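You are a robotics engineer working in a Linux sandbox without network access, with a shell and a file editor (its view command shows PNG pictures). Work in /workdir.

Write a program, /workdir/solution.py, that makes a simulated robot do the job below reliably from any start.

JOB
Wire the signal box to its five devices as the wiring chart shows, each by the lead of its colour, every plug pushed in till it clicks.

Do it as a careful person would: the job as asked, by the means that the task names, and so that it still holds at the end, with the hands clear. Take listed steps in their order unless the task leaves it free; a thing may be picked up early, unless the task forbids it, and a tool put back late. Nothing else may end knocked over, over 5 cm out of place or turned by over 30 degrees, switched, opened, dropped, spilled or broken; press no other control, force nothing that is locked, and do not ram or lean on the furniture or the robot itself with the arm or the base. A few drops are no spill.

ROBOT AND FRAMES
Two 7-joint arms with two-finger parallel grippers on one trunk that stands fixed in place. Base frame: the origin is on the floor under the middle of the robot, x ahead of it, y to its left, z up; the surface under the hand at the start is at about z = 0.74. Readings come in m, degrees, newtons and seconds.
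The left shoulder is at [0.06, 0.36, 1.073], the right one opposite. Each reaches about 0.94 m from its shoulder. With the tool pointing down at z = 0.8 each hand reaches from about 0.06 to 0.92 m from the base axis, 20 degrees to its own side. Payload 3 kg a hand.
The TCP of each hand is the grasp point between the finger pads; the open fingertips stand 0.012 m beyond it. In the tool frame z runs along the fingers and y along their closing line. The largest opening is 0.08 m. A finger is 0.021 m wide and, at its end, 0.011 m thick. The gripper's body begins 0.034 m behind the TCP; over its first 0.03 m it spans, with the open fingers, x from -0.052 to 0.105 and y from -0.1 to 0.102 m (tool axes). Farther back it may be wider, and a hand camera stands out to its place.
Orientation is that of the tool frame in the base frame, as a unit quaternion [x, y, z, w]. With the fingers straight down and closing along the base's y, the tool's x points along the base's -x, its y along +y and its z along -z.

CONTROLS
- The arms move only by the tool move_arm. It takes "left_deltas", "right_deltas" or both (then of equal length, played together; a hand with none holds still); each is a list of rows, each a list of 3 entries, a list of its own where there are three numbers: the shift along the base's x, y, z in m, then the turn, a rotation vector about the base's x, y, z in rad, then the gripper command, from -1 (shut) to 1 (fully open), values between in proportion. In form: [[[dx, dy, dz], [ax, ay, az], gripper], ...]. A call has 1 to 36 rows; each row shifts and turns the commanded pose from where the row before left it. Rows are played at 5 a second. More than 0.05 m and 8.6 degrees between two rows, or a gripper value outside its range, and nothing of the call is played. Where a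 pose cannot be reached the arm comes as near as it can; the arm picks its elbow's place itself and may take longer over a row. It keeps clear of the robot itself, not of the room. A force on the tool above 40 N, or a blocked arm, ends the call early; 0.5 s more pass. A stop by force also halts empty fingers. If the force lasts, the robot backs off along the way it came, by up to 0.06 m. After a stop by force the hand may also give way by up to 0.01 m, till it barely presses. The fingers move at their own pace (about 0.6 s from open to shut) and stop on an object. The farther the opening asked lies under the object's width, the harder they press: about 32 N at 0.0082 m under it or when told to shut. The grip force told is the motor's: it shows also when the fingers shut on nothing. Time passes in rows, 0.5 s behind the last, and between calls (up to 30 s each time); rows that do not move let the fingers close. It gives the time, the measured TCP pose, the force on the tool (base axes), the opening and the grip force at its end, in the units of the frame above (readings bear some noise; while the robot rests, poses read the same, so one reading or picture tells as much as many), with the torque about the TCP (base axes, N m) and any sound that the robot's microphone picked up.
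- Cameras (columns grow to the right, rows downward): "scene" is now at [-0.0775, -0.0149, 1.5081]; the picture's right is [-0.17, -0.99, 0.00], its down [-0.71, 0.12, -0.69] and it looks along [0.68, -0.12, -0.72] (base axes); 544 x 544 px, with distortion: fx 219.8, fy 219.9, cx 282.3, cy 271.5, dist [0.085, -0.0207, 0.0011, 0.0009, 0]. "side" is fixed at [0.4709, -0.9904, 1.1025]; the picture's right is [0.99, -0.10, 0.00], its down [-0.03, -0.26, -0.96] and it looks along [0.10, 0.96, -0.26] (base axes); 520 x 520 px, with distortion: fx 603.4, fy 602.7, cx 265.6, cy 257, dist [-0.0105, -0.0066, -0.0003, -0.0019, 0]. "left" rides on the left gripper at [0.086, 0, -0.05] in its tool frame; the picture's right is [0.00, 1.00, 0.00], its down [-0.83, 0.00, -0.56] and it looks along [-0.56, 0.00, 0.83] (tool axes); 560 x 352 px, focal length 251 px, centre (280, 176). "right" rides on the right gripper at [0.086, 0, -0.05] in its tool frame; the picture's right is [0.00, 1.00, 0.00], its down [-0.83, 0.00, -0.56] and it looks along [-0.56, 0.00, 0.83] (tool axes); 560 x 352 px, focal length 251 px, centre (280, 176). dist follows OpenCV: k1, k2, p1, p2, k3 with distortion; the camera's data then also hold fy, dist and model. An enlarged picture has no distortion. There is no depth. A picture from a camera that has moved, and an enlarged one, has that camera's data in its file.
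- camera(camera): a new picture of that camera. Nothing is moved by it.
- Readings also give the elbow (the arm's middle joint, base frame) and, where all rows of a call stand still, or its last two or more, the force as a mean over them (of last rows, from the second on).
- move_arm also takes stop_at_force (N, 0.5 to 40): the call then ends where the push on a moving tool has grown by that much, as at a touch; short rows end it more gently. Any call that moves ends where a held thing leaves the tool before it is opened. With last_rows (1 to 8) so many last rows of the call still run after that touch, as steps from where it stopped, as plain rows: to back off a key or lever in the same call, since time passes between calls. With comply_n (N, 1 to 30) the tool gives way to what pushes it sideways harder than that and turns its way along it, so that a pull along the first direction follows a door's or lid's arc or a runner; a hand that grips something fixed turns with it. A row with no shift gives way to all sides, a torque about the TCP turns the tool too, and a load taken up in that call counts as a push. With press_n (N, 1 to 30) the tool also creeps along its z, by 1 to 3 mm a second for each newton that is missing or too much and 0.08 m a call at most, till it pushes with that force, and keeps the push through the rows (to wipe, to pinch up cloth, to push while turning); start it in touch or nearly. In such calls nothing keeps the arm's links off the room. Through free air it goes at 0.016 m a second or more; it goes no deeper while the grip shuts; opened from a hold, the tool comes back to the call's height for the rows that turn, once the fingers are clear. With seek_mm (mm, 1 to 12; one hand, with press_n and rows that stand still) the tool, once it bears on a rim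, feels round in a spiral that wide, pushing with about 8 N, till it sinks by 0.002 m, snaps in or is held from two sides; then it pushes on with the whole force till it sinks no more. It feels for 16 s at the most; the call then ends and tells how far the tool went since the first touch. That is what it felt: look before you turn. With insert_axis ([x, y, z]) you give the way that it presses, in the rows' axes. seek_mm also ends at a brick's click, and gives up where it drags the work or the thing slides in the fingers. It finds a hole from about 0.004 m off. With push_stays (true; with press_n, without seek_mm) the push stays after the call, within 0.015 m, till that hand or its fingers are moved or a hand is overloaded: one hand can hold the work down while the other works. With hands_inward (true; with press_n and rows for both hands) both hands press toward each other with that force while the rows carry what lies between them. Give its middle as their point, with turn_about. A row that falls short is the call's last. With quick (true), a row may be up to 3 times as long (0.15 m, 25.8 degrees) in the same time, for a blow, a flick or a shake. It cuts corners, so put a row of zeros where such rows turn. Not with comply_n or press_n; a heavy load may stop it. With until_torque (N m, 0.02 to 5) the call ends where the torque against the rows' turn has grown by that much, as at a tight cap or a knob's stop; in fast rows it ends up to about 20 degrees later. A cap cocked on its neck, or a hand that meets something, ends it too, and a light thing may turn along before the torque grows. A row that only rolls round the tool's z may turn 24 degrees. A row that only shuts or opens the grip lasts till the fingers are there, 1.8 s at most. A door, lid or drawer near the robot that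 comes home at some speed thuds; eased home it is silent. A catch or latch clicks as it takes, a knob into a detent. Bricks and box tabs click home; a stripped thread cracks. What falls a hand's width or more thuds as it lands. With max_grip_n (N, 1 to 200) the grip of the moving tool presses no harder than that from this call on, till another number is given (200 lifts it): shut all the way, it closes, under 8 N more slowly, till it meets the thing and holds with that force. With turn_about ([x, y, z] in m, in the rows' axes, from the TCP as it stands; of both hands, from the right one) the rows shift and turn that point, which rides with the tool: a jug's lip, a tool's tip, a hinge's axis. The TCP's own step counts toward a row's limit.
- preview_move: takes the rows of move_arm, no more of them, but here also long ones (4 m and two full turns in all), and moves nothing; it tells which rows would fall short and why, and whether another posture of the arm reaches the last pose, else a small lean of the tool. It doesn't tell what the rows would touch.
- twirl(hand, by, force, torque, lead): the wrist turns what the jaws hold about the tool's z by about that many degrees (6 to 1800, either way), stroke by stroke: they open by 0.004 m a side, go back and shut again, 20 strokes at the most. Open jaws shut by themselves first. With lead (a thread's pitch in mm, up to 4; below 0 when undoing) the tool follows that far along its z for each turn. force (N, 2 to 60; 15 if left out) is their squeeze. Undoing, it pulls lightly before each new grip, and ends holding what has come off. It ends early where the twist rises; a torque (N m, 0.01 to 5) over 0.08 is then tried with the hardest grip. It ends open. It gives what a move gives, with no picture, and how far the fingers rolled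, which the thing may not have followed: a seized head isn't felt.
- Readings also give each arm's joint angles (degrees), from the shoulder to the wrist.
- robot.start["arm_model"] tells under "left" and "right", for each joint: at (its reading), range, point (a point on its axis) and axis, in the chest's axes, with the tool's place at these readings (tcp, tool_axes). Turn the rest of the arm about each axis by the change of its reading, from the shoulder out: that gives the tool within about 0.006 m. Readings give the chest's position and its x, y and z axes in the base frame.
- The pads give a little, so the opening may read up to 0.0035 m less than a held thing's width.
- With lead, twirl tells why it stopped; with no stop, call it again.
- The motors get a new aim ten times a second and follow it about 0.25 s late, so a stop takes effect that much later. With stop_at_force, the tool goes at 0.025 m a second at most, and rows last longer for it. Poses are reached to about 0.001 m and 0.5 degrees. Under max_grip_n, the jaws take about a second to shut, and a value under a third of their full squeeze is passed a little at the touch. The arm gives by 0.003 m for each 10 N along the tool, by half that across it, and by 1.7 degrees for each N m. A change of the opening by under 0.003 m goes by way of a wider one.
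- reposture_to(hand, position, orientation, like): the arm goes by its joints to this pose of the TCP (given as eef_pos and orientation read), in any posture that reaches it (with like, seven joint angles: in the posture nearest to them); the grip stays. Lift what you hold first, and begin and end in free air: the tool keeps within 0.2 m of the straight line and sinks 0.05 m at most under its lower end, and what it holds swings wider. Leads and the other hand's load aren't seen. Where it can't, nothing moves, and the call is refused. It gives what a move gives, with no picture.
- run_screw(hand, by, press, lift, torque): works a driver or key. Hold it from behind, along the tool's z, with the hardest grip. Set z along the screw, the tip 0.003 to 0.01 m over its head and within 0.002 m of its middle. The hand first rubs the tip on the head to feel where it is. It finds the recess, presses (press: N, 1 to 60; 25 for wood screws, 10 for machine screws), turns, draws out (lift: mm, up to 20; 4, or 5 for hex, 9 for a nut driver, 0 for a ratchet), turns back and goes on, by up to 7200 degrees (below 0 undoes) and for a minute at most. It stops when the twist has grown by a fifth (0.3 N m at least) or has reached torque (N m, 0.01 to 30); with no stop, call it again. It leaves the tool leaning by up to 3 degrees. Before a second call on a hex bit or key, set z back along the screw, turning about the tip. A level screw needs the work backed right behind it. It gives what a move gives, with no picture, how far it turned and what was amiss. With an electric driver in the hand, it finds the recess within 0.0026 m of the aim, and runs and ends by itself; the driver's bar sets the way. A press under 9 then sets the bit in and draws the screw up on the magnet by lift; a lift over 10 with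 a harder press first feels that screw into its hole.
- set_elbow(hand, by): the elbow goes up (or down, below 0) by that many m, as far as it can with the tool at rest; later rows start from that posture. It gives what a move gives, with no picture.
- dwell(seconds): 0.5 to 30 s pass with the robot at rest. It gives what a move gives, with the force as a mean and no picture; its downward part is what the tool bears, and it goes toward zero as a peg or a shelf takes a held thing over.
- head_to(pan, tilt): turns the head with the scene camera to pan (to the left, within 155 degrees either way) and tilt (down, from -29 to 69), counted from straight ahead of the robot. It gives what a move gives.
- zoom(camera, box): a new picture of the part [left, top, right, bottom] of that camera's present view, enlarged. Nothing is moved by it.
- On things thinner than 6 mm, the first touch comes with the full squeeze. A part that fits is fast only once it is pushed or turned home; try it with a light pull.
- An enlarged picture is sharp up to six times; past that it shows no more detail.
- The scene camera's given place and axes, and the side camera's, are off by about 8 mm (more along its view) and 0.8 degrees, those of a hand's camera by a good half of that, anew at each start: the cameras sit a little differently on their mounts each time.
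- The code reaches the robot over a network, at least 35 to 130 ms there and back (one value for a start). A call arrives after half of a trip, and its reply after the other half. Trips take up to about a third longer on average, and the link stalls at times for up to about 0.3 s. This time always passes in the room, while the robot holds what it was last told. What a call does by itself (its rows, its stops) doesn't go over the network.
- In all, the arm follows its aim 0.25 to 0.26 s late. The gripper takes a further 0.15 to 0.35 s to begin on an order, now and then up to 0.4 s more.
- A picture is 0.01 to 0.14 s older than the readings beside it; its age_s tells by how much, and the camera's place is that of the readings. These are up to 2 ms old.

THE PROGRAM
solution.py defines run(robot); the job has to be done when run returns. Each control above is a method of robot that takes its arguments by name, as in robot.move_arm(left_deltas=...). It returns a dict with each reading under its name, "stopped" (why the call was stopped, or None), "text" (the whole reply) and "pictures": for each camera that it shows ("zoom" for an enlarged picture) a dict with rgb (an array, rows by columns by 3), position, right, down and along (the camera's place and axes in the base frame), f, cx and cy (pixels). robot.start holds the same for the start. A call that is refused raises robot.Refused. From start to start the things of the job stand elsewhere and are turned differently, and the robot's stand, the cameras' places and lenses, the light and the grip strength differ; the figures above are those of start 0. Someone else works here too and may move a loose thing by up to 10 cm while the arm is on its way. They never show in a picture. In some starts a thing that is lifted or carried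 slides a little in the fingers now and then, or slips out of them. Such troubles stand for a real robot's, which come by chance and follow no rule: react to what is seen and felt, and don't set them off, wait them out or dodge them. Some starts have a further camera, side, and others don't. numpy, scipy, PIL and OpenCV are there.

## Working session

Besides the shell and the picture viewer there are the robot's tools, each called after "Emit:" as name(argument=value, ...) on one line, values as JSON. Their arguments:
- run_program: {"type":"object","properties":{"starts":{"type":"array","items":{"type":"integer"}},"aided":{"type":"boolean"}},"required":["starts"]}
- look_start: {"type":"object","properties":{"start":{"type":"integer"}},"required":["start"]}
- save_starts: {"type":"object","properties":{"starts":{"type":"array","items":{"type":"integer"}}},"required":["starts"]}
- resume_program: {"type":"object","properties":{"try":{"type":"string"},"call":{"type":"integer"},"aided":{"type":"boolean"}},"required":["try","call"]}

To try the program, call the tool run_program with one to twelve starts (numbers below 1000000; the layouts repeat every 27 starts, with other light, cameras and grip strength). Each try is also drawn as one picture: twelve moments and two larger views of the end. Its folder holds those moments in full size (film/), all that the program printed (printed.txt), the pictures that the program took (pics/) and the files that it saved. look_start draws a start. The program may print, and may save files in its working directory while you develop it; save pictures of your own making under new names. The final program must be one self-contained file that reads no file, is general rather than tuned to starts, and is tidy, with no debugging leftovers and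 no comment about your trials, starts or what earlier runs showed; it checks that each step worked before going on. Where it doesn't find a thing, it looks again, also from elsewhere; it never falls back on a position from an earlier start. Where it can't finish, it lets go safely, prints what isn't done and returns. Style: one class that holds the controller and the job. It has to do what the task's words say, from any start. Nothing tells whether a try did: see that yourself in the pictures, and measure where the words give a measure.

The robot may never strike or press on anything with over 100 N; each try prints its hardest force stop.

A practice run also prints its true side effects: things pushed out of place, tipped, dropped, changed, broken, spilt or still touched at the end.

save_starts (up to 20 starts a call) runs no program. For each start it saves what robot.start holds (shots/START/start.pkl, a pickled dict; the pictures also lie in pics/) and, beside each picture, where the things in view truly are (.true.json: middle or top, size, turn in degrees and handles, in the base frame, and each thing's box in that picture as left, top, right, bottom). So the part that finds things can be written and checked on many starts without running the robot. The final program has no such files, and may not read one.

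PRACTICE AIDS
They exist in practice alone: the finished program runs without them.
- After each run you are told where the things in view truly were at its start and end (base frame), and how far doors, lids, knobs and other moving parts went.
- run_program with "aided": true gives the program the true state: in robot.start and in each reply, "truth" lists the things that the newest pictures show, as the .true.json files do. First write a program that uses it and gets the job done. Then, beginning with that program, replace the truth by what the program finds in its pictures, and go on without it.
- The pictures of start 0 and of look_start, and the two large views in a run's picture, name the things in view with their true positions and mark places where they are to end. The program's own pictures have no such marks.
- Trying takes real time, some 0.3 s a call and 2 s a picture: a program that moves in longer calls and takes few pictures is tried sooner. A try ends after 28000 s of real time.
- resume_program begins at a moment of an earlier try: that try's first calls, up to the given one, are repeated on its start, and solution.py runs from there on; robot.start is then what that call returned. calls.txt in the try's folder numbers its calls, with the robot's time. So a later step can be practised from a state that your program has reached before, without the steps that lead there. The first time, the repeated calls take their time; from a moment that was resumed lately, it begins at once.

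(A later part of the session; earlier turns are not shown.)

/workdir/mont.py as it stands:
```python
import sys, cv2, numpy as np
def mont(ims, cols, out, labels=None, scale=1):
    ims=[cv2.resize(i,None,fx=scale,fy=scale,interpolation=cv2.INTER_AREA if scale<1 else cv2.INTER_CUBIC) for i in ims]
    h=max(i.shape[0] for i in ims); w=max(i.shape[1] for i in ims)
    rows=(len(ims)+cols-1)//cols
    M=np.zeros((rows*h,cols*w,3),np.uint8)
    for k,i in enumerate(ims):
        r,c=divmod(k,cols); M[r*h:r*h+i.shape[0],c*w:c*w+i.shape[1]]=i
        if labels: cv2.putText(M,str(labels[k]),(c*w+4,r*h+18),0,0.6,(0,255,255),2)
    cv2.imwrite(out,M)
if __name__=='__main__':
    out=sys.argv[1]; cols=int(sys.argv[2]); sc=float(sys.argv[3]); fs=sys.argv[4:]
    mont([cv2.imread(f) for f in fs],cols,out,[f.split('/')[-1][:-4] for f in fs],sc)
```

```bash
cd /workdir; cat > devlib.py <<'E'
import numpy as np, pickle, math
from scipy.spatial.transform import Rotation as Rot
def toolR(yaw=0., pitch=0., roll=0.):
    # pitch>0: fingers lean forward (+x)
    base=np.array([[-1,0,0],[0,1,0],[0,0,-1.]])
    return Rot.from_euler('z',yaw,degrees=True).as_matrix()@Rot.from_euler('y',-pitch,degrees=True).as_matrix()@base@Rot.from_euler('z',roll,degrees=True).as_matrix()
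class Dev:
    def __init__(s,robot):
        s.r=robot; s.last=robot.start; s.g={'left':1,'right':1}; s.n=0
        s.cmd={h:s.pose(h) for h in s.g}
    def pose(s,h):
        return np.array(s.last[h+'_eef_pos']),Rot.from_quat(s.last[h+'_orientation']).as_matrix()
    def rows(s,h,p,R,step=0.04,ang=7.5,n=None):
        p0,R0=s.pose(h)
        d=np.array(p)-p0; w=Rot.from_matrix(R@R0.T).as_rotvec()
        if n is None: n=max(1,math.ceil(np.linalg.norm(d)/step),math.ceil(np.degrees(np.linalg.norm(w))/ang))
        return [[(d/n).tolist(),(w/n).tolist(),s.g[h]]]*n
    def go(s,h,p,R,step=0.04,**kw):
        rows=s.rows(h,p,R,step)
        while rows:
            s.last=s.r.move_arm(**{h+'_deltas':rows[:36]},**kw); rows=rows[36:]
            if s.last['stopped']: print('STOP',s.last['stopped']); break
        return s.last
    def grip(s,h,g,**kw):
        s.g[h]=g
        s.last=s.r.move_arm(**{h+'_deltas':[[[0,0,0],[0,0,0],g]]},**kw); return s.last
    def save(s,name,pic):
        pickle.dump(pic,open(name+'.pkl','wb'))
E
cat > mk.py <<'E'
import sys
open('solution.py','w').write(''.join(open(f).read()+'\n' for f in sys.argv[1:]))
E
cat > e1.py <<'E'
def run(robot):
    import time
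    d=Dev(robot)
    print(robot.start.get('truth'))
    t=time.time()
    r=d.go('left',[0.45,0.45,1.1],toolR()); print(r['text']); print(list(r['pictures']), time.time()-t)
    r=d.go('right',[0.58,-0.07,0.92],toolR(0,50)); print(r['text'], time.time()-t)
    r=robot.camera(camera='right'); print(r['text'], time.time()-t); d.save('a',r['pictures'])
    for i,b in enumerate([[0,60,190,200],[185,60,375,200],[370,60,560,200]]):
        r=robot.zoom(camera='right',box=b); print(r['text'], time.time()-t); d.save('z%d'%i,r['pictures'])
        print({k:(v.shape if k=='rgb' else v) for k,v in r['pictures']['zoom'].items()})
    r=d.go('right',[0.62,-0.07,0.83],toolR(0,60)); print(r['text'], time.time()-t)
    r=robot.camera(camera='right'); d.save('b',r['pictures'])
    r=d.go('right',[0.55,-0.33,0.82],toolR(0,0))
    r=robot.camera(camera='right'); d.save('c',r['pictures'])
    r=robot.zoom(camera='side',box=[190,360,350,440])
    r=robot.zoom(camera='side',box=[360,220,520,430])
    r=robot.zoom(camera='scene',box=[190,175,310,270])
E
python3 mk.py devlib.py e1.py
```

```text
(no output)
```

Emit:
run_program(starts=[0], aided=true)

```text
start 0: the program ran to its end; ended at 9 s after 13 calls; force stops 0; side effects: none; picture: runs/003_start0/film.png
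truly, at the start (base frame, m): blue lead middle [0.686, -0.178, 0.744]; blue plug middle [0.697, 0.086, 0.748], turned 4.0 degrees; blue plug middle [0.648, -0.442, 0.748], turned 172.0 degrees; green lead middle [0.497, -0.066, 0.744]; green plug middle [0.489, 0.2, 0.748], turned 1.0 degrees; green plug middle [0.5, -0.333, 0.748], turned -179.0 degrees; red lead middle [0.622, -0.061, 0.743]; red plug middle [0.629, 0.205, 0.749], turned 179.0 degrees; red plug middle [0.616, -0.328, 0.749], turned 179.0 degrees; yellow lead middle [0.731, -0.093, 0.743]; yellow plug middle [0.732, 0.174, 0.749], turned -177.0 degrees; yellow plug middle [0.727, -0.36, 0.749], turned -1.0 degrees; white lead middle [0.573, -0.069, 0.744]; white plug middle [0.568, 0.197, 0.748], turned 0.0 degrees; white plug middle [0.572, -0.336, 0.748], turned -180.0 degrees; setting torch middle [0.57, 0.504, 0.803], turned -90.0 degrees
truly, at the end (base frame, m): blue lead middle [0.686, -0.178, 0.744]; blue plug middle [0.697, 0.086, 0.748], turned 4.0 degrees; blue plug middle [0.648, -0.442, 0.748], turned 172.0 degrees; green lead middle [0.497, -0.066, 0.744]; green plug middle [0.489, 0.2, 0.748], turned 1.0 degrees; green plug middle [0.5, -0.333, 0.748], turned -179.0 degrees; red lead middle [0.622, -0.061, 0.743]; red plug middle [0.629, 0.205, 0.749], turned 179.0 degrees; red plug middle [0.616, -0.328, 0.749], turned 179.0 degrees; yellow lead middle [0.731, -0.093, 0.743]; yellow plug middle [0.732, 0.174, 0.749], turned -177.0 degrees; yellow plug middle [0.727, -0.36, 0.749], turned -1.0 degrees; white lead middle [0.573, -0.069, 0.744]; white plug middle [0.568, 0.197, 0.748], turned 0.0 degrees; white plug middle [0.572, -0.336, 0.748], turned -180.0 degrees; setting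 torch middle [0.57, 0.504, 0.803], turned -90.0 degrees
ce: 0.1
left_joint angles: [-2.0, -27.6, -9.9, 141.9, -5.0, 65.5, -8.7]
left_elbow: [-0.0153, 0.3729, 1.3921]
right_eef_pos: [0.5797, -0.0709, 0.9201]
right_orientation: [0.0, 0.907, -0.001, 0.422]
right_wrist_force: [0.1, -0.8, -0.3]
right_ft_torque: [-0.03, 0.01, 0.0]
right_gripper_width: 0.0801
right_finger_force: 0.0
right_joint angles: [-83.5, -41.3, 118.8, 140.1, 10.1, -17.4, 43.5]
right_elbow: [0.1058, -0.1165, 1.2804]
right joints allow a turn about the tool's z of: [140.0, -340.0]
chest position: [-0.0, 0.0002, 1.0728]
chest axes: [[1.0, 0.0001, 0.0], [-0.0001, 1.0, -0.0001], [0.0, 0.0001, 1.0]]
head pan, tilt: [-9.8, 46.0] 4.079671144485474
taken 5.846532821655273
2.51 times; it has an f, cx and cy of its own 6.674489736557007
{'position': array([ 0.486 , -0.072 ,  0.8853]), 'right': array([ 0.0017,  1.    , -0.0011]), 'down': array([0.1024, 0.001 , 0.9947]), 'along': array([ 0.9947, -0.0019, -0.1024]), 'f': 631.2, 'cx': 704.0, 'cy': 291.7, 'age_s': 0.035, 'rgb': (352, 560, 3)}
2.51 times; it has an f, cx and cy of its own 7.464597940444946
{'position': array([ 0.486 , -0.0719,  0.8854]), 'right': array([ 0.0013,  1.    , -0.0012]), 'down': array([0.1022, 0.0011, 0.9948]), 'along': array([ 0.9948, -0.0014, -0.1022]), 'f': 631.2, 'cx': 280.0, 'cy': 291.7, 'age_s': 0.052, 'rgb': (352, 560, 3)}
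2.51 times; it has an f, cx and cy of its own 8.169110298156738
{'position': array([ 0.486 , -0.0717,  0.8854]), 'right': array([ 9.0e-04,  1.0e+00, -1.3e-03]), 'down': array([0.1021, 0.0013, 0.9948]), 'along': array([ 0.9948, -0.0011, -0.1021]), 'f': 631.2, 'cx': -144.0, 'cy': 291.7, 'age_s': 0.035, 'rgb': (352, 560, 3)}
clock: 6.7
left_eef_pos: [0.45, 0.4499, 1.0991]
left_orientation: [0.0, 1.0, 0.0, 0.0]
left_wrist_force: [0.6, -0.4, 0.2]
left_ft_torque: [-0.01, 0.02, 0.01]
left_gripper_width: 0.0801
left_finger_force: 0.0
left_joint angles: [-2.0, -27.6, -9.9, 141.9, -5.0, 65.5, -8.7]
left_elbow: [-0.0153, 0.3729, 1.3921]
right_eef_pos: [0.6192, -0.0712, 0.8315]
right_orientation: [-0.001, 0.866, 0.0, 0.501]
right_wrist_force: [-0.2, 0.0, 0.2]
right_ft_torque: [-0.01, 0.01, -0.02]
right_gripper_width: 0.0801
right_finger_force: 0.1
right_joint angles: [-93.2, -65.4, 128.1, 128.9, 18.4, -30.8, 52.5]
right_elbow: [0.1443, -0.0531, 1.1583]
right joints allow a turn about the tool's z of: [80.0, -320.0]
chest position: [-0.0001, -0.0, 1.0728]
chest axes: [[1.0, 0.0, 0.0001], [0.0, 1.0, 0.0], [-0.0001, 0.0, 1.0]]
head pan, tilt: [-9.8, 46.0] 9.062387228012085
```

```bash
cd /workdir; ls -R runs/003_start0; cat runs/003_start0/calls.txt; head -c 2500 runs/003_start0/printed.txt | tail -c 1200; grep -n -i "scene\|\['" runs/003_start0/printed.txt | cut -c1-200; python3 mont.py tmp/a.png 3 1 runs/003_start0/pics/*.png
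```

```text
runs/003_start0:
a.pkl
b.pkl
c.pkl
calls.txt
film
film.png
pics
printed.txt
solution.py
z0.pkl
z1.pkl
z2.pkl

runs/003_start0/film:
00_0s.png
01_0s.png
02_0s.png
03_5s.png
04_5s.png
05_5s.png
06_5s.png
07_5s.png
08_5s.png
09_9s.png
10_9s.png
11_9s.png

runs/003_start0/pics:
000_left.json
000_left.png
000_right.json
000_right.png
000_scene.json
000_scene.png
000_side.json
000_side.png
004_right.json
004_right.png
005_zoom.json
005_zoom.png
006_zoom.json
006_zoom.png
007_zoom.json
007_zoom.png
009_right.json
009_right.png
011_right.json
011_right.png
012_zoom.json
012_zoom.png
013_zoom.json
013_zoom.png
014_zoom.json
014_zoom.png
1 2.0 s move_arm
2 5.3 s move_arm
3 5.4 s camera
4 5.4 s zoom
5 5.5 s zoom
6 5.5 s zoom
7 6.7 s move_arm
8 6.7 s camera
9 8.7 s move_arm
10 8.7 s camera
11 8.8 s zoom
12 8.8 s zoom
13 8.9 s zoom
ize': [0.018, 0.018, 0.057], 'yaw': 179.0, 'tilt': 90, 'foot_top_z': [0.74, 0.758]}, {'name': 'yellow lead', 'centre': [0.731, -0.093, 0.743], 'corners': [[0.733, 0.147, 0.749], [0.727, -0.333, 0.749], [0.727, -0.333, 0.749], [0.733, 0.147, 0.749]], 'top_z': 0.749}, {'name': 'yellow plug', 'centre': [0.732, 0.174, 0.749], 'size': [0.018, 0.018, 0.057], 'yaw': -177.0, 'tilt': 90, 'foot_top_z': [0.74, 0.758]}, {'name': 'yellow plug', 'centre': [0.727, -0.36, 0.749], 'size': [0.018, 0.018, 0.057], 'yaw': -1.0, 'tilt': 90, 'foot_top_z': [0.74, 0.758]}, {'name': 'white lead', 'centre': [0.573, -0.069, 0.744], 'corners': [[0.568, 0.171, 0.748], [0.571, -0.309, 0.748], [0.571, -0.309, 0.748], [0.568, 0.171, 0.748]], 'top_z': 0.748}, {'name': 'white plug', 'centre': [0.568, 0.197, 0.748], 'size': [0.018, 0.018, 0.057], 'yaw': 0.0, 'tilt': 90, 'foot_top_z': [0.737, 0.76]}, {'name': 'white plug', 'centre': [0.572, -0.336, 0.748], 'size': [0.018, 0.018,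 0.057], 'yaw': -180.0, 'tilt': 90, 'foot_top_z': [0.737, 0.76]}, {'name': 'setting torch', 'centre': [0.57, 0.504, 0.803], 'size': [0.214, 0.038, 0.115], 'yaw': -90.0, 'tilt': 0, 'foot_top_z': [0.745, 0.861]}]
clock: 2.0
left_eef_pos: [0.4498,
```

View /workdir/tmp/a.png

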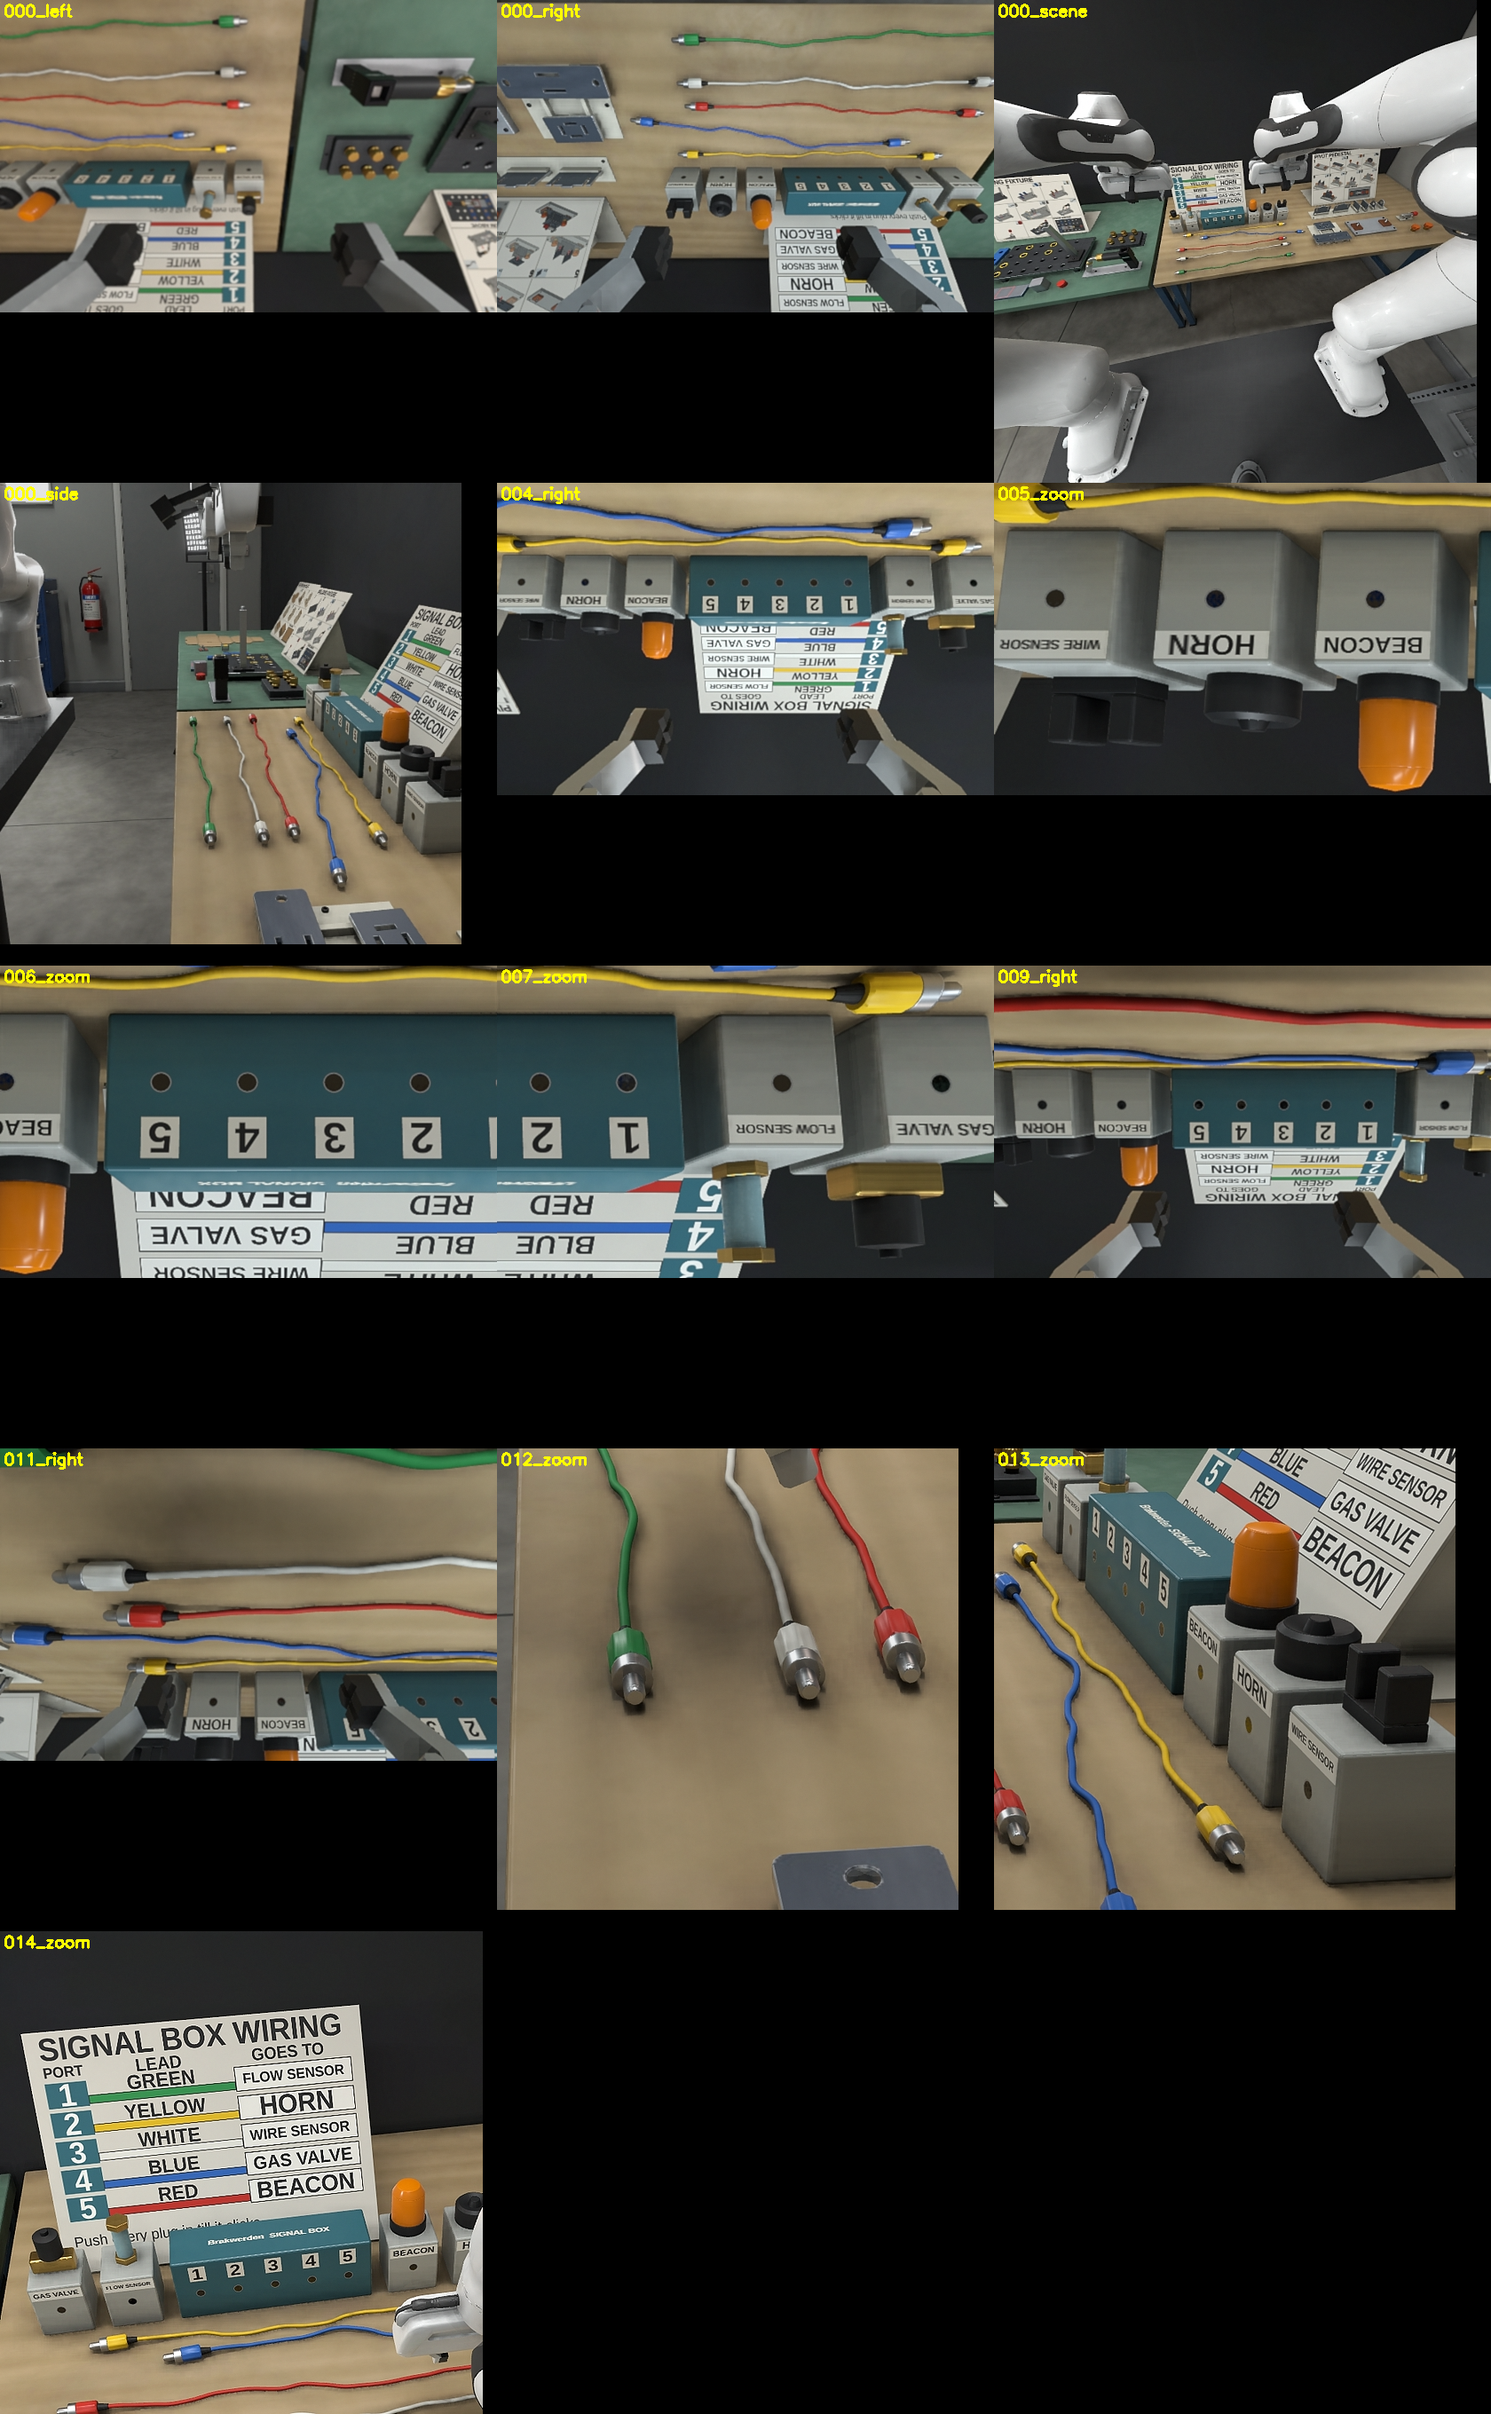

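```bash
cd /workdir; cat > e1.py <<'E'
def run(robot):
    d=Dev(robot)
    k=[0]
    def snap(h,boxes=(None,)):
        for b in boxes:
            r=robot.camera(camera=h) if b is None else robot.zoom(camera=h,box=b)
            k[0]+=1
            d.save('p%02d'%k[0],dict(hand=h,pic=list(r['pictures'].values())[0],last={a:b for a,b in d.last.items() if a!='pictures'}))
    r=d.go('left',[0.50,0.25,0.95],toolR(0,0))
    r=d.go('right',[0.50,-0.12,0.95],toolR(90,56))
    snap('right',[None,[170,40,390,260]])
    r=d.go('left',[0.50,0.25,0.95],toolR(-90,0))
    snap('right',[[150,40,410,260]])
    r=d.go('left',[0.50,0.25,0.95],toolR(0,0))
    d.grip('left',-0.55)
    snap('right',[[170,40,390,260]])
    snap('left')
    r=d.go('right',[0.50,-0.3,0.95],toolR(0,0))
    r=d.go('left',[0.45,0.45,1.05],toolR(0,0))
    for p,R in [([0.62,-0.07,0.86],toolR(0,25)),([0.62,-0.27,0.86],toolR(0,25)),([0.62,0.1,0.86],toolR(0,25)),([0.62,-0.25,0.88],toolR(35,20)),([0.62,0.05,0.88],toolR(-35,20)),([0.66,-0.07,0.98],toolR(0,0)),([0.7,-0.07,0.84],toolR(0,20,15))]:
        d.go('right',p,R); print(d.last['right_eef_pos'],d.last['right_joint angles'])
        snap('right',[None,[140,88,420,264]])
    d.go('right',[0.63,-0.33,0.80],toolR(-90,0))
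    snap('right',[None,[200,100,360,200]])
    print(robot.preview_move(right_deltas=[[[0.2,0.5,0],[0,0,0],1]])['text'])
    print({k:v for k,v in robot.preview_move(right_deltas=[[[0.0,0.1,0.1],[0,0,0],1]]).items()})
E
python3 mk.py devlib.py e1.py
```

```text
(no output)
```

Emit:
run_program(starts=[0])

```text
start 0: the program ran to its end; ended at 38 s after 38 calls; force stops 0; side effects: none; picture: runs/004_start0/film.png
truly, at the start (base frame, m): blue lead middle [0.686, -0.178, 0.744]; blue plug middle [0.697, 0.086, 0.748], turned 4.0 degrees; blue plug middle [0.648, -0.442, 0.748], turned 172.0 degrees; green lead middle [0.497, -0.066, 0.744]; green plug middle [0.489, 0.2, 0.748], turned 1.0 degrees; green plug middle [0.5, -0.333, 0.748], turned -179.0 degrees; red lead middle [0.622, -0.061, 0.743]; red plug middle [0.629, 0.205, 0.749], turned 179.0 degrees; red plug middle [0.616, -0.328, 0.749], turned 179.0 degrees; yellow lead middle [0.731, -0.093, 0.743]; yellow plug middle [0.732, 0.174, 0.749], turned -177.0 degrees; yellow plug middle [0.727, -0.36, 0.749], turned -1.0 degrees; white lead middle [0.573, -0.069, 0.744]; white plug middle [0.568, 0.197, 0.748], turned 0.0 degrees; white plug middle [0.572, -0.336, 0.748], turned -180.0 degrees; setting torch middle [0.57, 0.504, 0.803], turned -90.0 degrees
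truly, at the end (base frame, m): blue lead middle [0.686, -0.178, 0.744]; blue plug middle [0.697, 0.086, 0.748], turned 4.0 degrees; blue plug middle [0.648, -0.442, 0.748], turned 172.0 degrees; green lead middle [0.497, -0.066, 0.744]; green plug middle [0.489, 0.2, 0.748], turned 1.0 degrees; green plug middle [0.5, -0.333, 0.748], turned -179.0 degrees; red lead middle [0.622, -0.061, 0.743]; red plug middle [0.629, 0.205, 0.749], turned 179.0 degrees; red plug middle [0.616, -0.328, 0.749], turned 179.0 degrees; yellow lead middle [0.731, -0.093, 0.743]; yellow plug middle [0.732, 0.174, 0.749], turned -177.0 degrees; yellow plug middle [0.727, -0.36, 0.749], turned -1.0 degrees; white lead middle [0.573, -0.069, 0.744]; white plug middle [0.568, 0.197, 0.748], turned 0.0 degrees; white plug middle [0.572, -0.336, 0.748], turned -180.0 degrees; setting torch middle [0.57, 0.504, 0.803], turned -90.0 degrees
[0.6207, -0.0705, 0.858] [35.8, 27.6, -10.6, 122.2, -35.2, 10.3, 60.9]
[0.6199, -0.2703, 0.8628] [12.3, 20.2, -8.4, 136.5, -36.5, -1.8, 41.7]
[0.6215, 0.1005, 0.86] [48.6, 40.0, -9.3, 98.6, -26.6, 25.5, 65.3]
[0.6169, -0.2463, 0.8786] [-28.8, 21.7, 36.6, 135.4, -14.4, 9.6, -17.6]
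[0.6205, 0.0465, 0.8808] [45.3, 36.2, -7.1, 97.5, -22.3, 43.3, 91.0]
[0.6604, -0.0688, 0.9782] [19.8, 25.9, 7.1, 96.6, -3.9, 57.9, 28.1]
[0.6991, -0.0716, 0.8408] [27.8, 38.1, -3.9, 105.3, -16.8, 19.1, 55.2]
right hand would fall short: row 1 (row 1: the arm is stretched; short by 0.166 m and 0.0 degrees; no clear posture reaches the last pose from here)
{'stopped': None, 'text': 'every row is in reach', 'every row is in reach': '', 'pictures': {}}
```

```bash
cd /workdir; cat > pv.py <<'E'
import sys,pickle,cv2
from mont import mont
def load(f):
    d=pickle.load(open(f,'rb'))
    return d
if __name__=='__main__':
    out,cols,sc=sys.argv[1],int(sys.argv[2]),float(sys.argv[3]); fs=sys.argv[4:]
    mont([load(f)['pic']['rgb'][::-1,::-1,::-1].copy() for f in fs],cols,out,[f.split('/')[-1][:-4] for f in fs],sc)
E
python3 pv.py tmp/a.png 2 1.2 runs/004_start0/p0[2345].pkl runs/004_start0/p2[01].pkl
```

```text
(no output)
```

View /workdir/tmp/a.png

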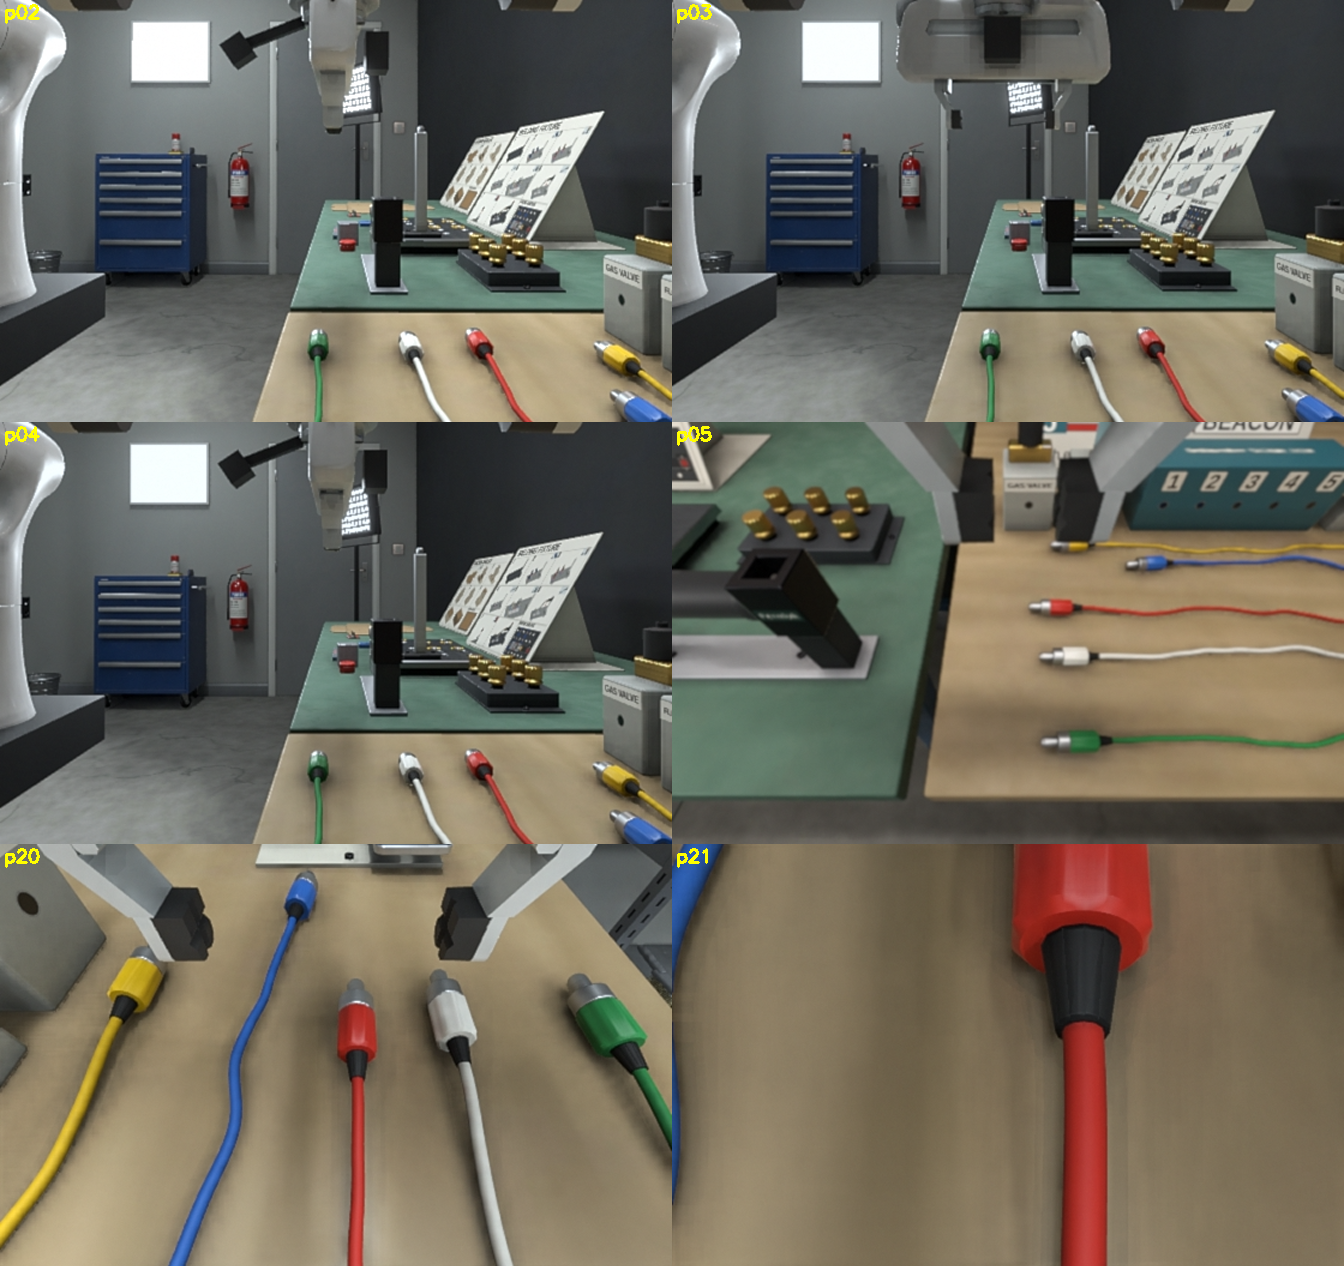

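```bash
cd /workdir; python3 pv.py tmp/a.png 3 1 runs/004_start0/p0[6789].pkl runs/004_start0/p1[0124689].pkl
```

```text
(no output)
```

View /workdir/tmp/a.png

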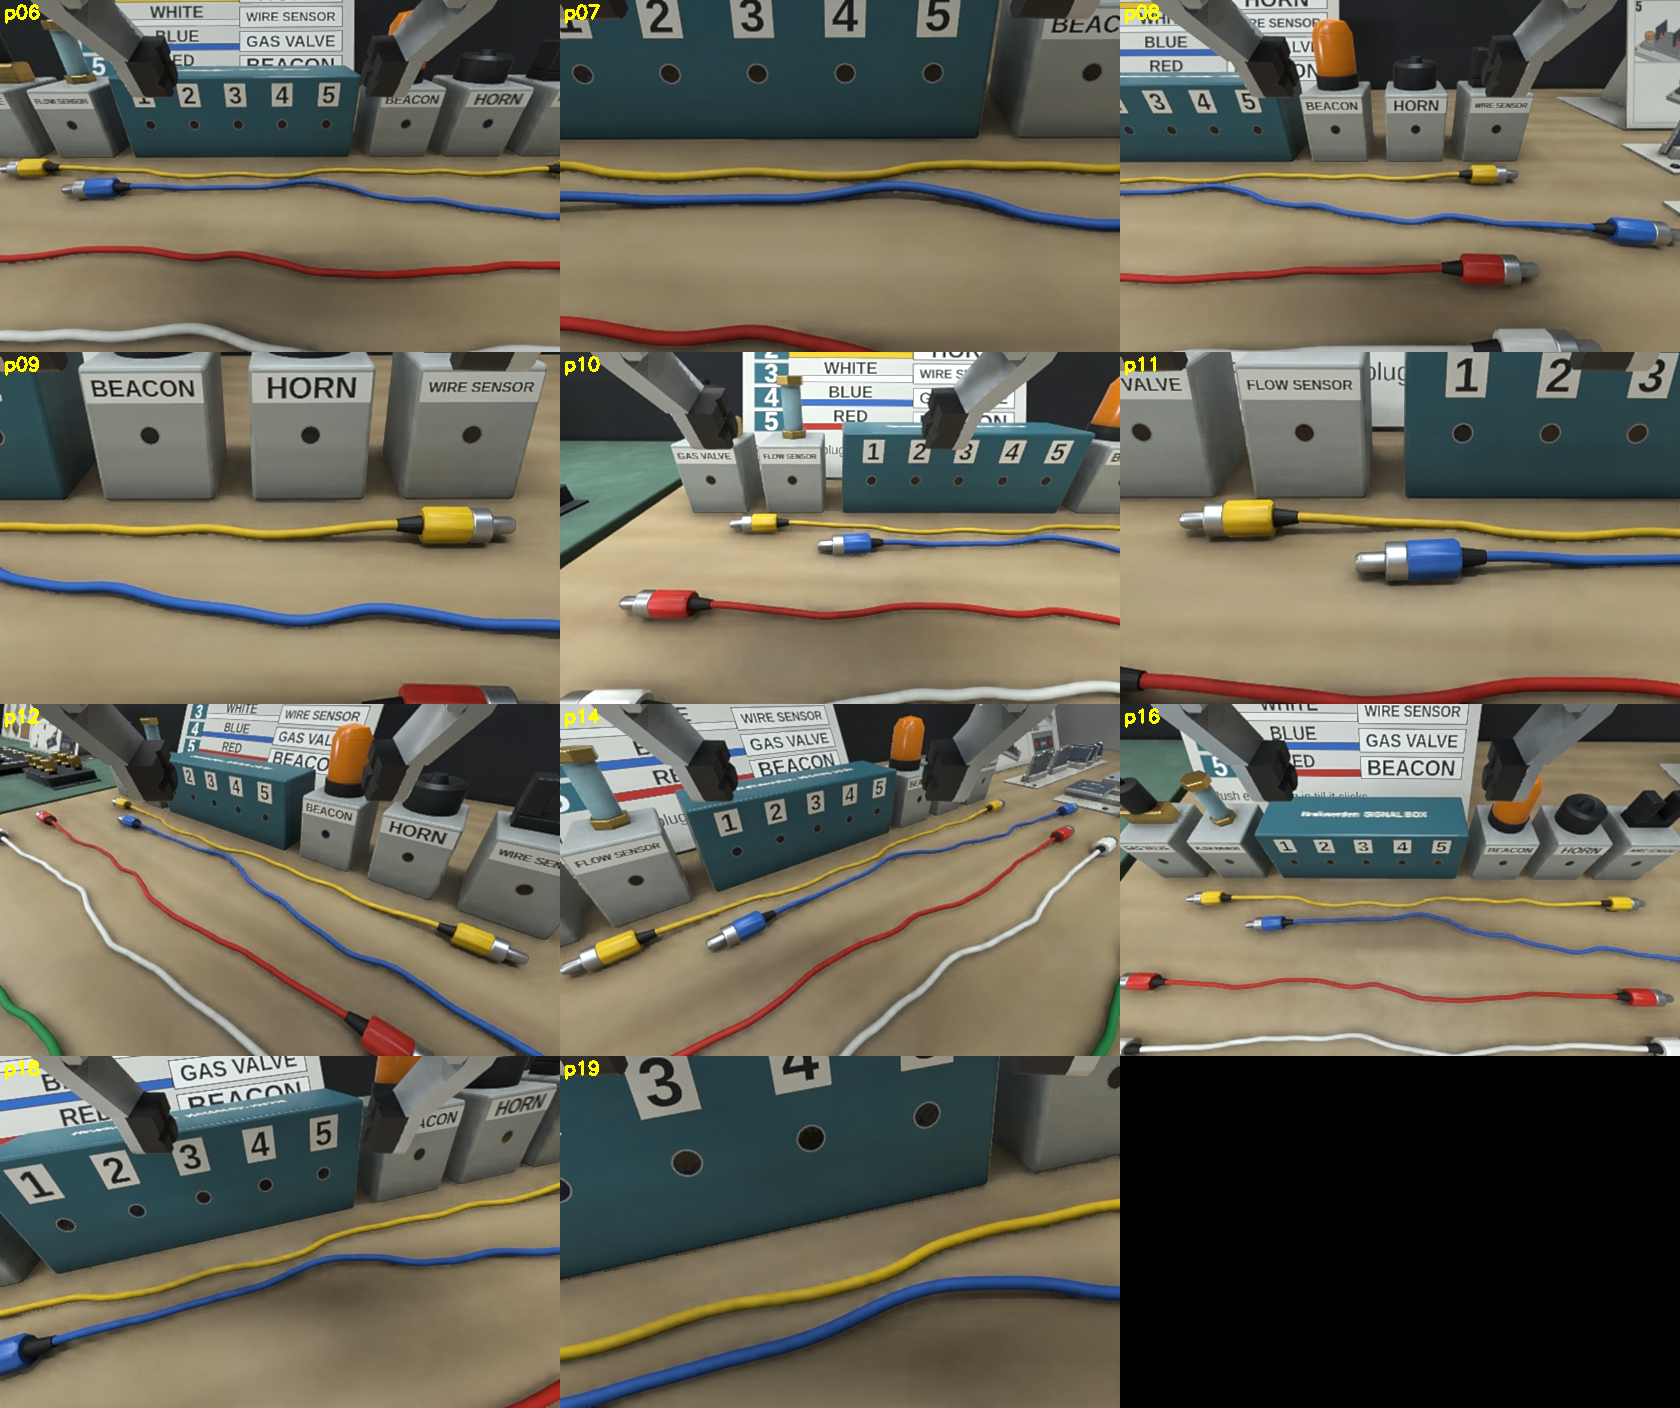

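```bash
cd /workdir; cat > ba0.py <<'E'
import pickle,numpy as np,cv2
from scipy.optimize import least_squares
from scipy.spatial.transform import Rotation as Rot
np.set_printoptions(precision=4,suppress=True,linewidth=160)
names=['gas','flow','1','2','3','4','5','beacon','horn','wire']
obs={6:{'flow':(71,125),'1':(150,125),'2':(193,125),'3':(237,125),'4':(281,125),'5':(325,124),'beacon':(405,124),'horn':(488,124)},
7:{'1':(22,74),'2':(109,74),'3':(197,73),'4':(285,73),'5':(373,72),'beacon':(532,72)},
8:{'3':(51,130),'4':(94,130),'5':(137,129),'beacon':(215,129),'horn':(295,129),'wire':(376,129)},
9:{'beacon':(149,83),'horn':(310,83),'wire':(471,83)},
10:{'gas':(150,128),'flow':(232,128),'1':(311,128),'2':(355,128),'3':(398,129),'4':(442,129),'5':(485,129)},
11:{'gas':(21,80),'flow':(184,81),'1':(342,81),'2':(430,81),'3':(517,81)},
12:{'4':(238,109),'5':(265,113),'beacon':(325,129),'horn':(407,153),'wire':(524,185)},
14:{'flow':(76,176),'1':(177,147),'2':(221,134),'3':(257,124)},
18:{'1':(66,168),'2':(137,154),'3':(203,141),'4':(265,129),'5':(323,116),'beacon':(419,98),'horn':(507,81)},
19:{'3':(127,106),'4':(251,82),'5':(367,58)}}
P={k:pickle.load(open('runs/004_start0/p%02d.pkl'%k,'rb')) for k in range(1,22)}
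O=[]
for k,o in obs.items():
    im=P[k]['pic']['rgb'][::-1,::-1].astype(float).sum(2)
    r=13 if k%2 else 8
    for n,(u,v) in o.items():
        for it in range(3):
            u0,v0=int(round(u)),int(round(v))
            w=im[v0-r:v0+r+1,u0-r:u0+r+1]
            bg=np.median(np.r_[w[0],w[-1],w[:,0],w[:,-1]]); m=np.clip((bg*0.85-w)/(bg*0.2),0,1)
            yy,xx=np.mgrid[-r:r+1,-r:r+1]; m*=xx**2+yy**2<r*r
            u=u0+(m*xx).sum()/m.sum(); v=v0+(m*yy).sum()/m.sum()
        O.append((k,names.index(n),559-u,351-v,m.sum()))
def cam(k,x):
    p=P[k]['pic']; R=np.array([p['right'],p['down'],p['along']]).T
    return p['position']+R@x[:3],R@Rot.from_rotvec(x[3:6]).as_matrix(),p
def proj(k,x,X):
    c,R,p=cam(k,x); q=R.T@(X-c); return np.array([p['cx']+p['f']*q[0]/q[2],p['cy']+p['f']*q[1]/q[2]])
def ray(k,x,u,v):
    c,R,p=cam(k,x); return c,R@np.array([(u-p['cx'])/p['f'],(v-p['cy'])/p['f'],1])
for off in (0,0.5):
    def res(x):
        return np.concatenate([proj(k,x,x[6+3*i:9+3*i])-[u+off,v+off] for k,i,u,v,_ in O])
    x0=np.r_[np.zeros(6),np.array([[0.79,y,0.775] for y in np.linspace(.2,-.35,10)]).ravel()]
    s=least_squares(res,x0,loss='soft_l1',f_scale=0.3)
    print(off,s.x[:3],np.degrees(s.x[3:6]),np.std(s.fun),np.median(abs(s.fun)))
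x=s.x; print(x[6:].reshape(-1,3)); print(np.diff(x[6:].reshape(-1,3)[:,1]))
print(np.sqrt(np.diag(np.linalg.inv(s.jac.T@s.jac)))[:9]*0.2)
for k,i,u,v,a in O:
    if k in(9,11): c,R,p=cam(k,x); print(k,names[i],2*np.sqrt(a/np.pi)*(R.T@(x[6+3*i:9+3*i]-c))[2]/p['f'])
pickle.dump(x,open('tmp/x0.pkl','wb'))
E
python3 ba0.py
```

```text
0 [-0.0042 -0.0034 -0.0054] [ 0.0493  0.331  -0.0459] 0.24434315174669086 0.17817860752656145
0.5 [-0.004  -0.0038 -0.005 ] [ 0.1141  0.2573 -0.0412] 0.21575156485877767 0.09134714361904628
[[ 0.8026  0.2488  0.7631]
 [ 0.7673  0.1453  0.7758]
 [ 0.7678  0.0625  0.7757]
 [ 0.768   0.0164  0.7756]
 [ 0.7683 -0.0296  0.7754]
 [ 0.7683 -0.0757  0.7754]
 [ 0.7683 -0.1218  0.7754]
 [ 0.7686 -0.2051  0.7752]
 [ 0.7681 -0.2902  0.7753]
 [ 0.7662 -0.3745  0.776 ]]
[-0.1034 -0.0829 -0.046  -0.046  -0.0461 -0.0461 -0.0834 -0.085  -0.0843]
[0.0003 0.0007 0.0008 0.0009 0.0009 0.0003 0.5142 0.2733 0.1869]
9 beacon 0.009642570480436662
9 horn 0.009658000468168242
9 wire 0.009626343422307585
11 gas 0.011071179711025964
11 flow 0.009614518466458484
11 1 0.00870980885177299
11 2 0.008656618258967366
11 3 0.008561521701099077
```

```bash
cd /workdir; cat > rect0.py <<'E'
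import pickle,numpy as np,cv2,json
from scipy.spatial.transform import Rotation as Rot
x=pickle.load(open('tmp/x0.pkl','rb'))
def rect(p,O,U,V,nu,nv,res,cal=x):
    R=np.array([p['right'],p['down'],p['along']]).T
    c=p['position']+R@cal[:3]; R=R@Rot.from_rotvec(cal[3:6]).as_matrix()
    a,b=np.meshgrid(np.arange(nu)*res,np.arange(nv)*res)
    X=np.array(O)+a[...,None]*np.array(U)+b[...,None]*np.array(V)
    q=(X-c)@R
    return cv2.remap(p['rgb'][...,::-1].copy(),(p['cx']-.5+p['f']*q[...,0]/q[...,2]).astype('f4'),(p['cy']-.5+p['f']*q[...,1]/q[...,2]).astype('f4'),cv2.INTER_CUBIC)
def ticks(im,step):
    for u in range(0,im.shape[1],step): cv2.line(im,(u,0),(u,8),(0,255,255),1)
    for v in range(0,im.shape[0],step): cv2.line(im,(0,v),(8,v),(0,255,255),1)
    return im
if __name__=='__main__':
    P={k:pickle.load(open('runs/004_start0/p%02d.pkl'%k,'rb'))['pic'] for k in range(1,22)}
    A=pickle.load(open('runs/003_start0/a.pkl','rb'))['right']
    a=rect(A,[0.768,0.30,0.90],[0,-1,0],[0,0,-1],1500,340,0.0005)
    b=rect(P[11],[0.70,0.22,0.749],[0,-1,0],[1,0,0],10,10,0.0005)
    b=rect(P[11],[0.745,0.22,0.749],[0,-1,0],[-1,0,0],750,300,0.0001*2)
    c=rect(P[9],[0.745,-0.3,0.749],[0,-1,0],[-1,0,0],750,300,0.0001*2)
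    d=rect(P[16],[0.90,0.30,0.8105],[0,-1,0],[-1,0,0],1500,300,0.0005)
    cv2.imwrite('tmp/a.png',np.vstack([ticks(a,20),np.hstack([ticks(b,50),ticks(c,50)]),ticks(d,20)]))
E
python3 rect0.py
```

```text
(no output)
```

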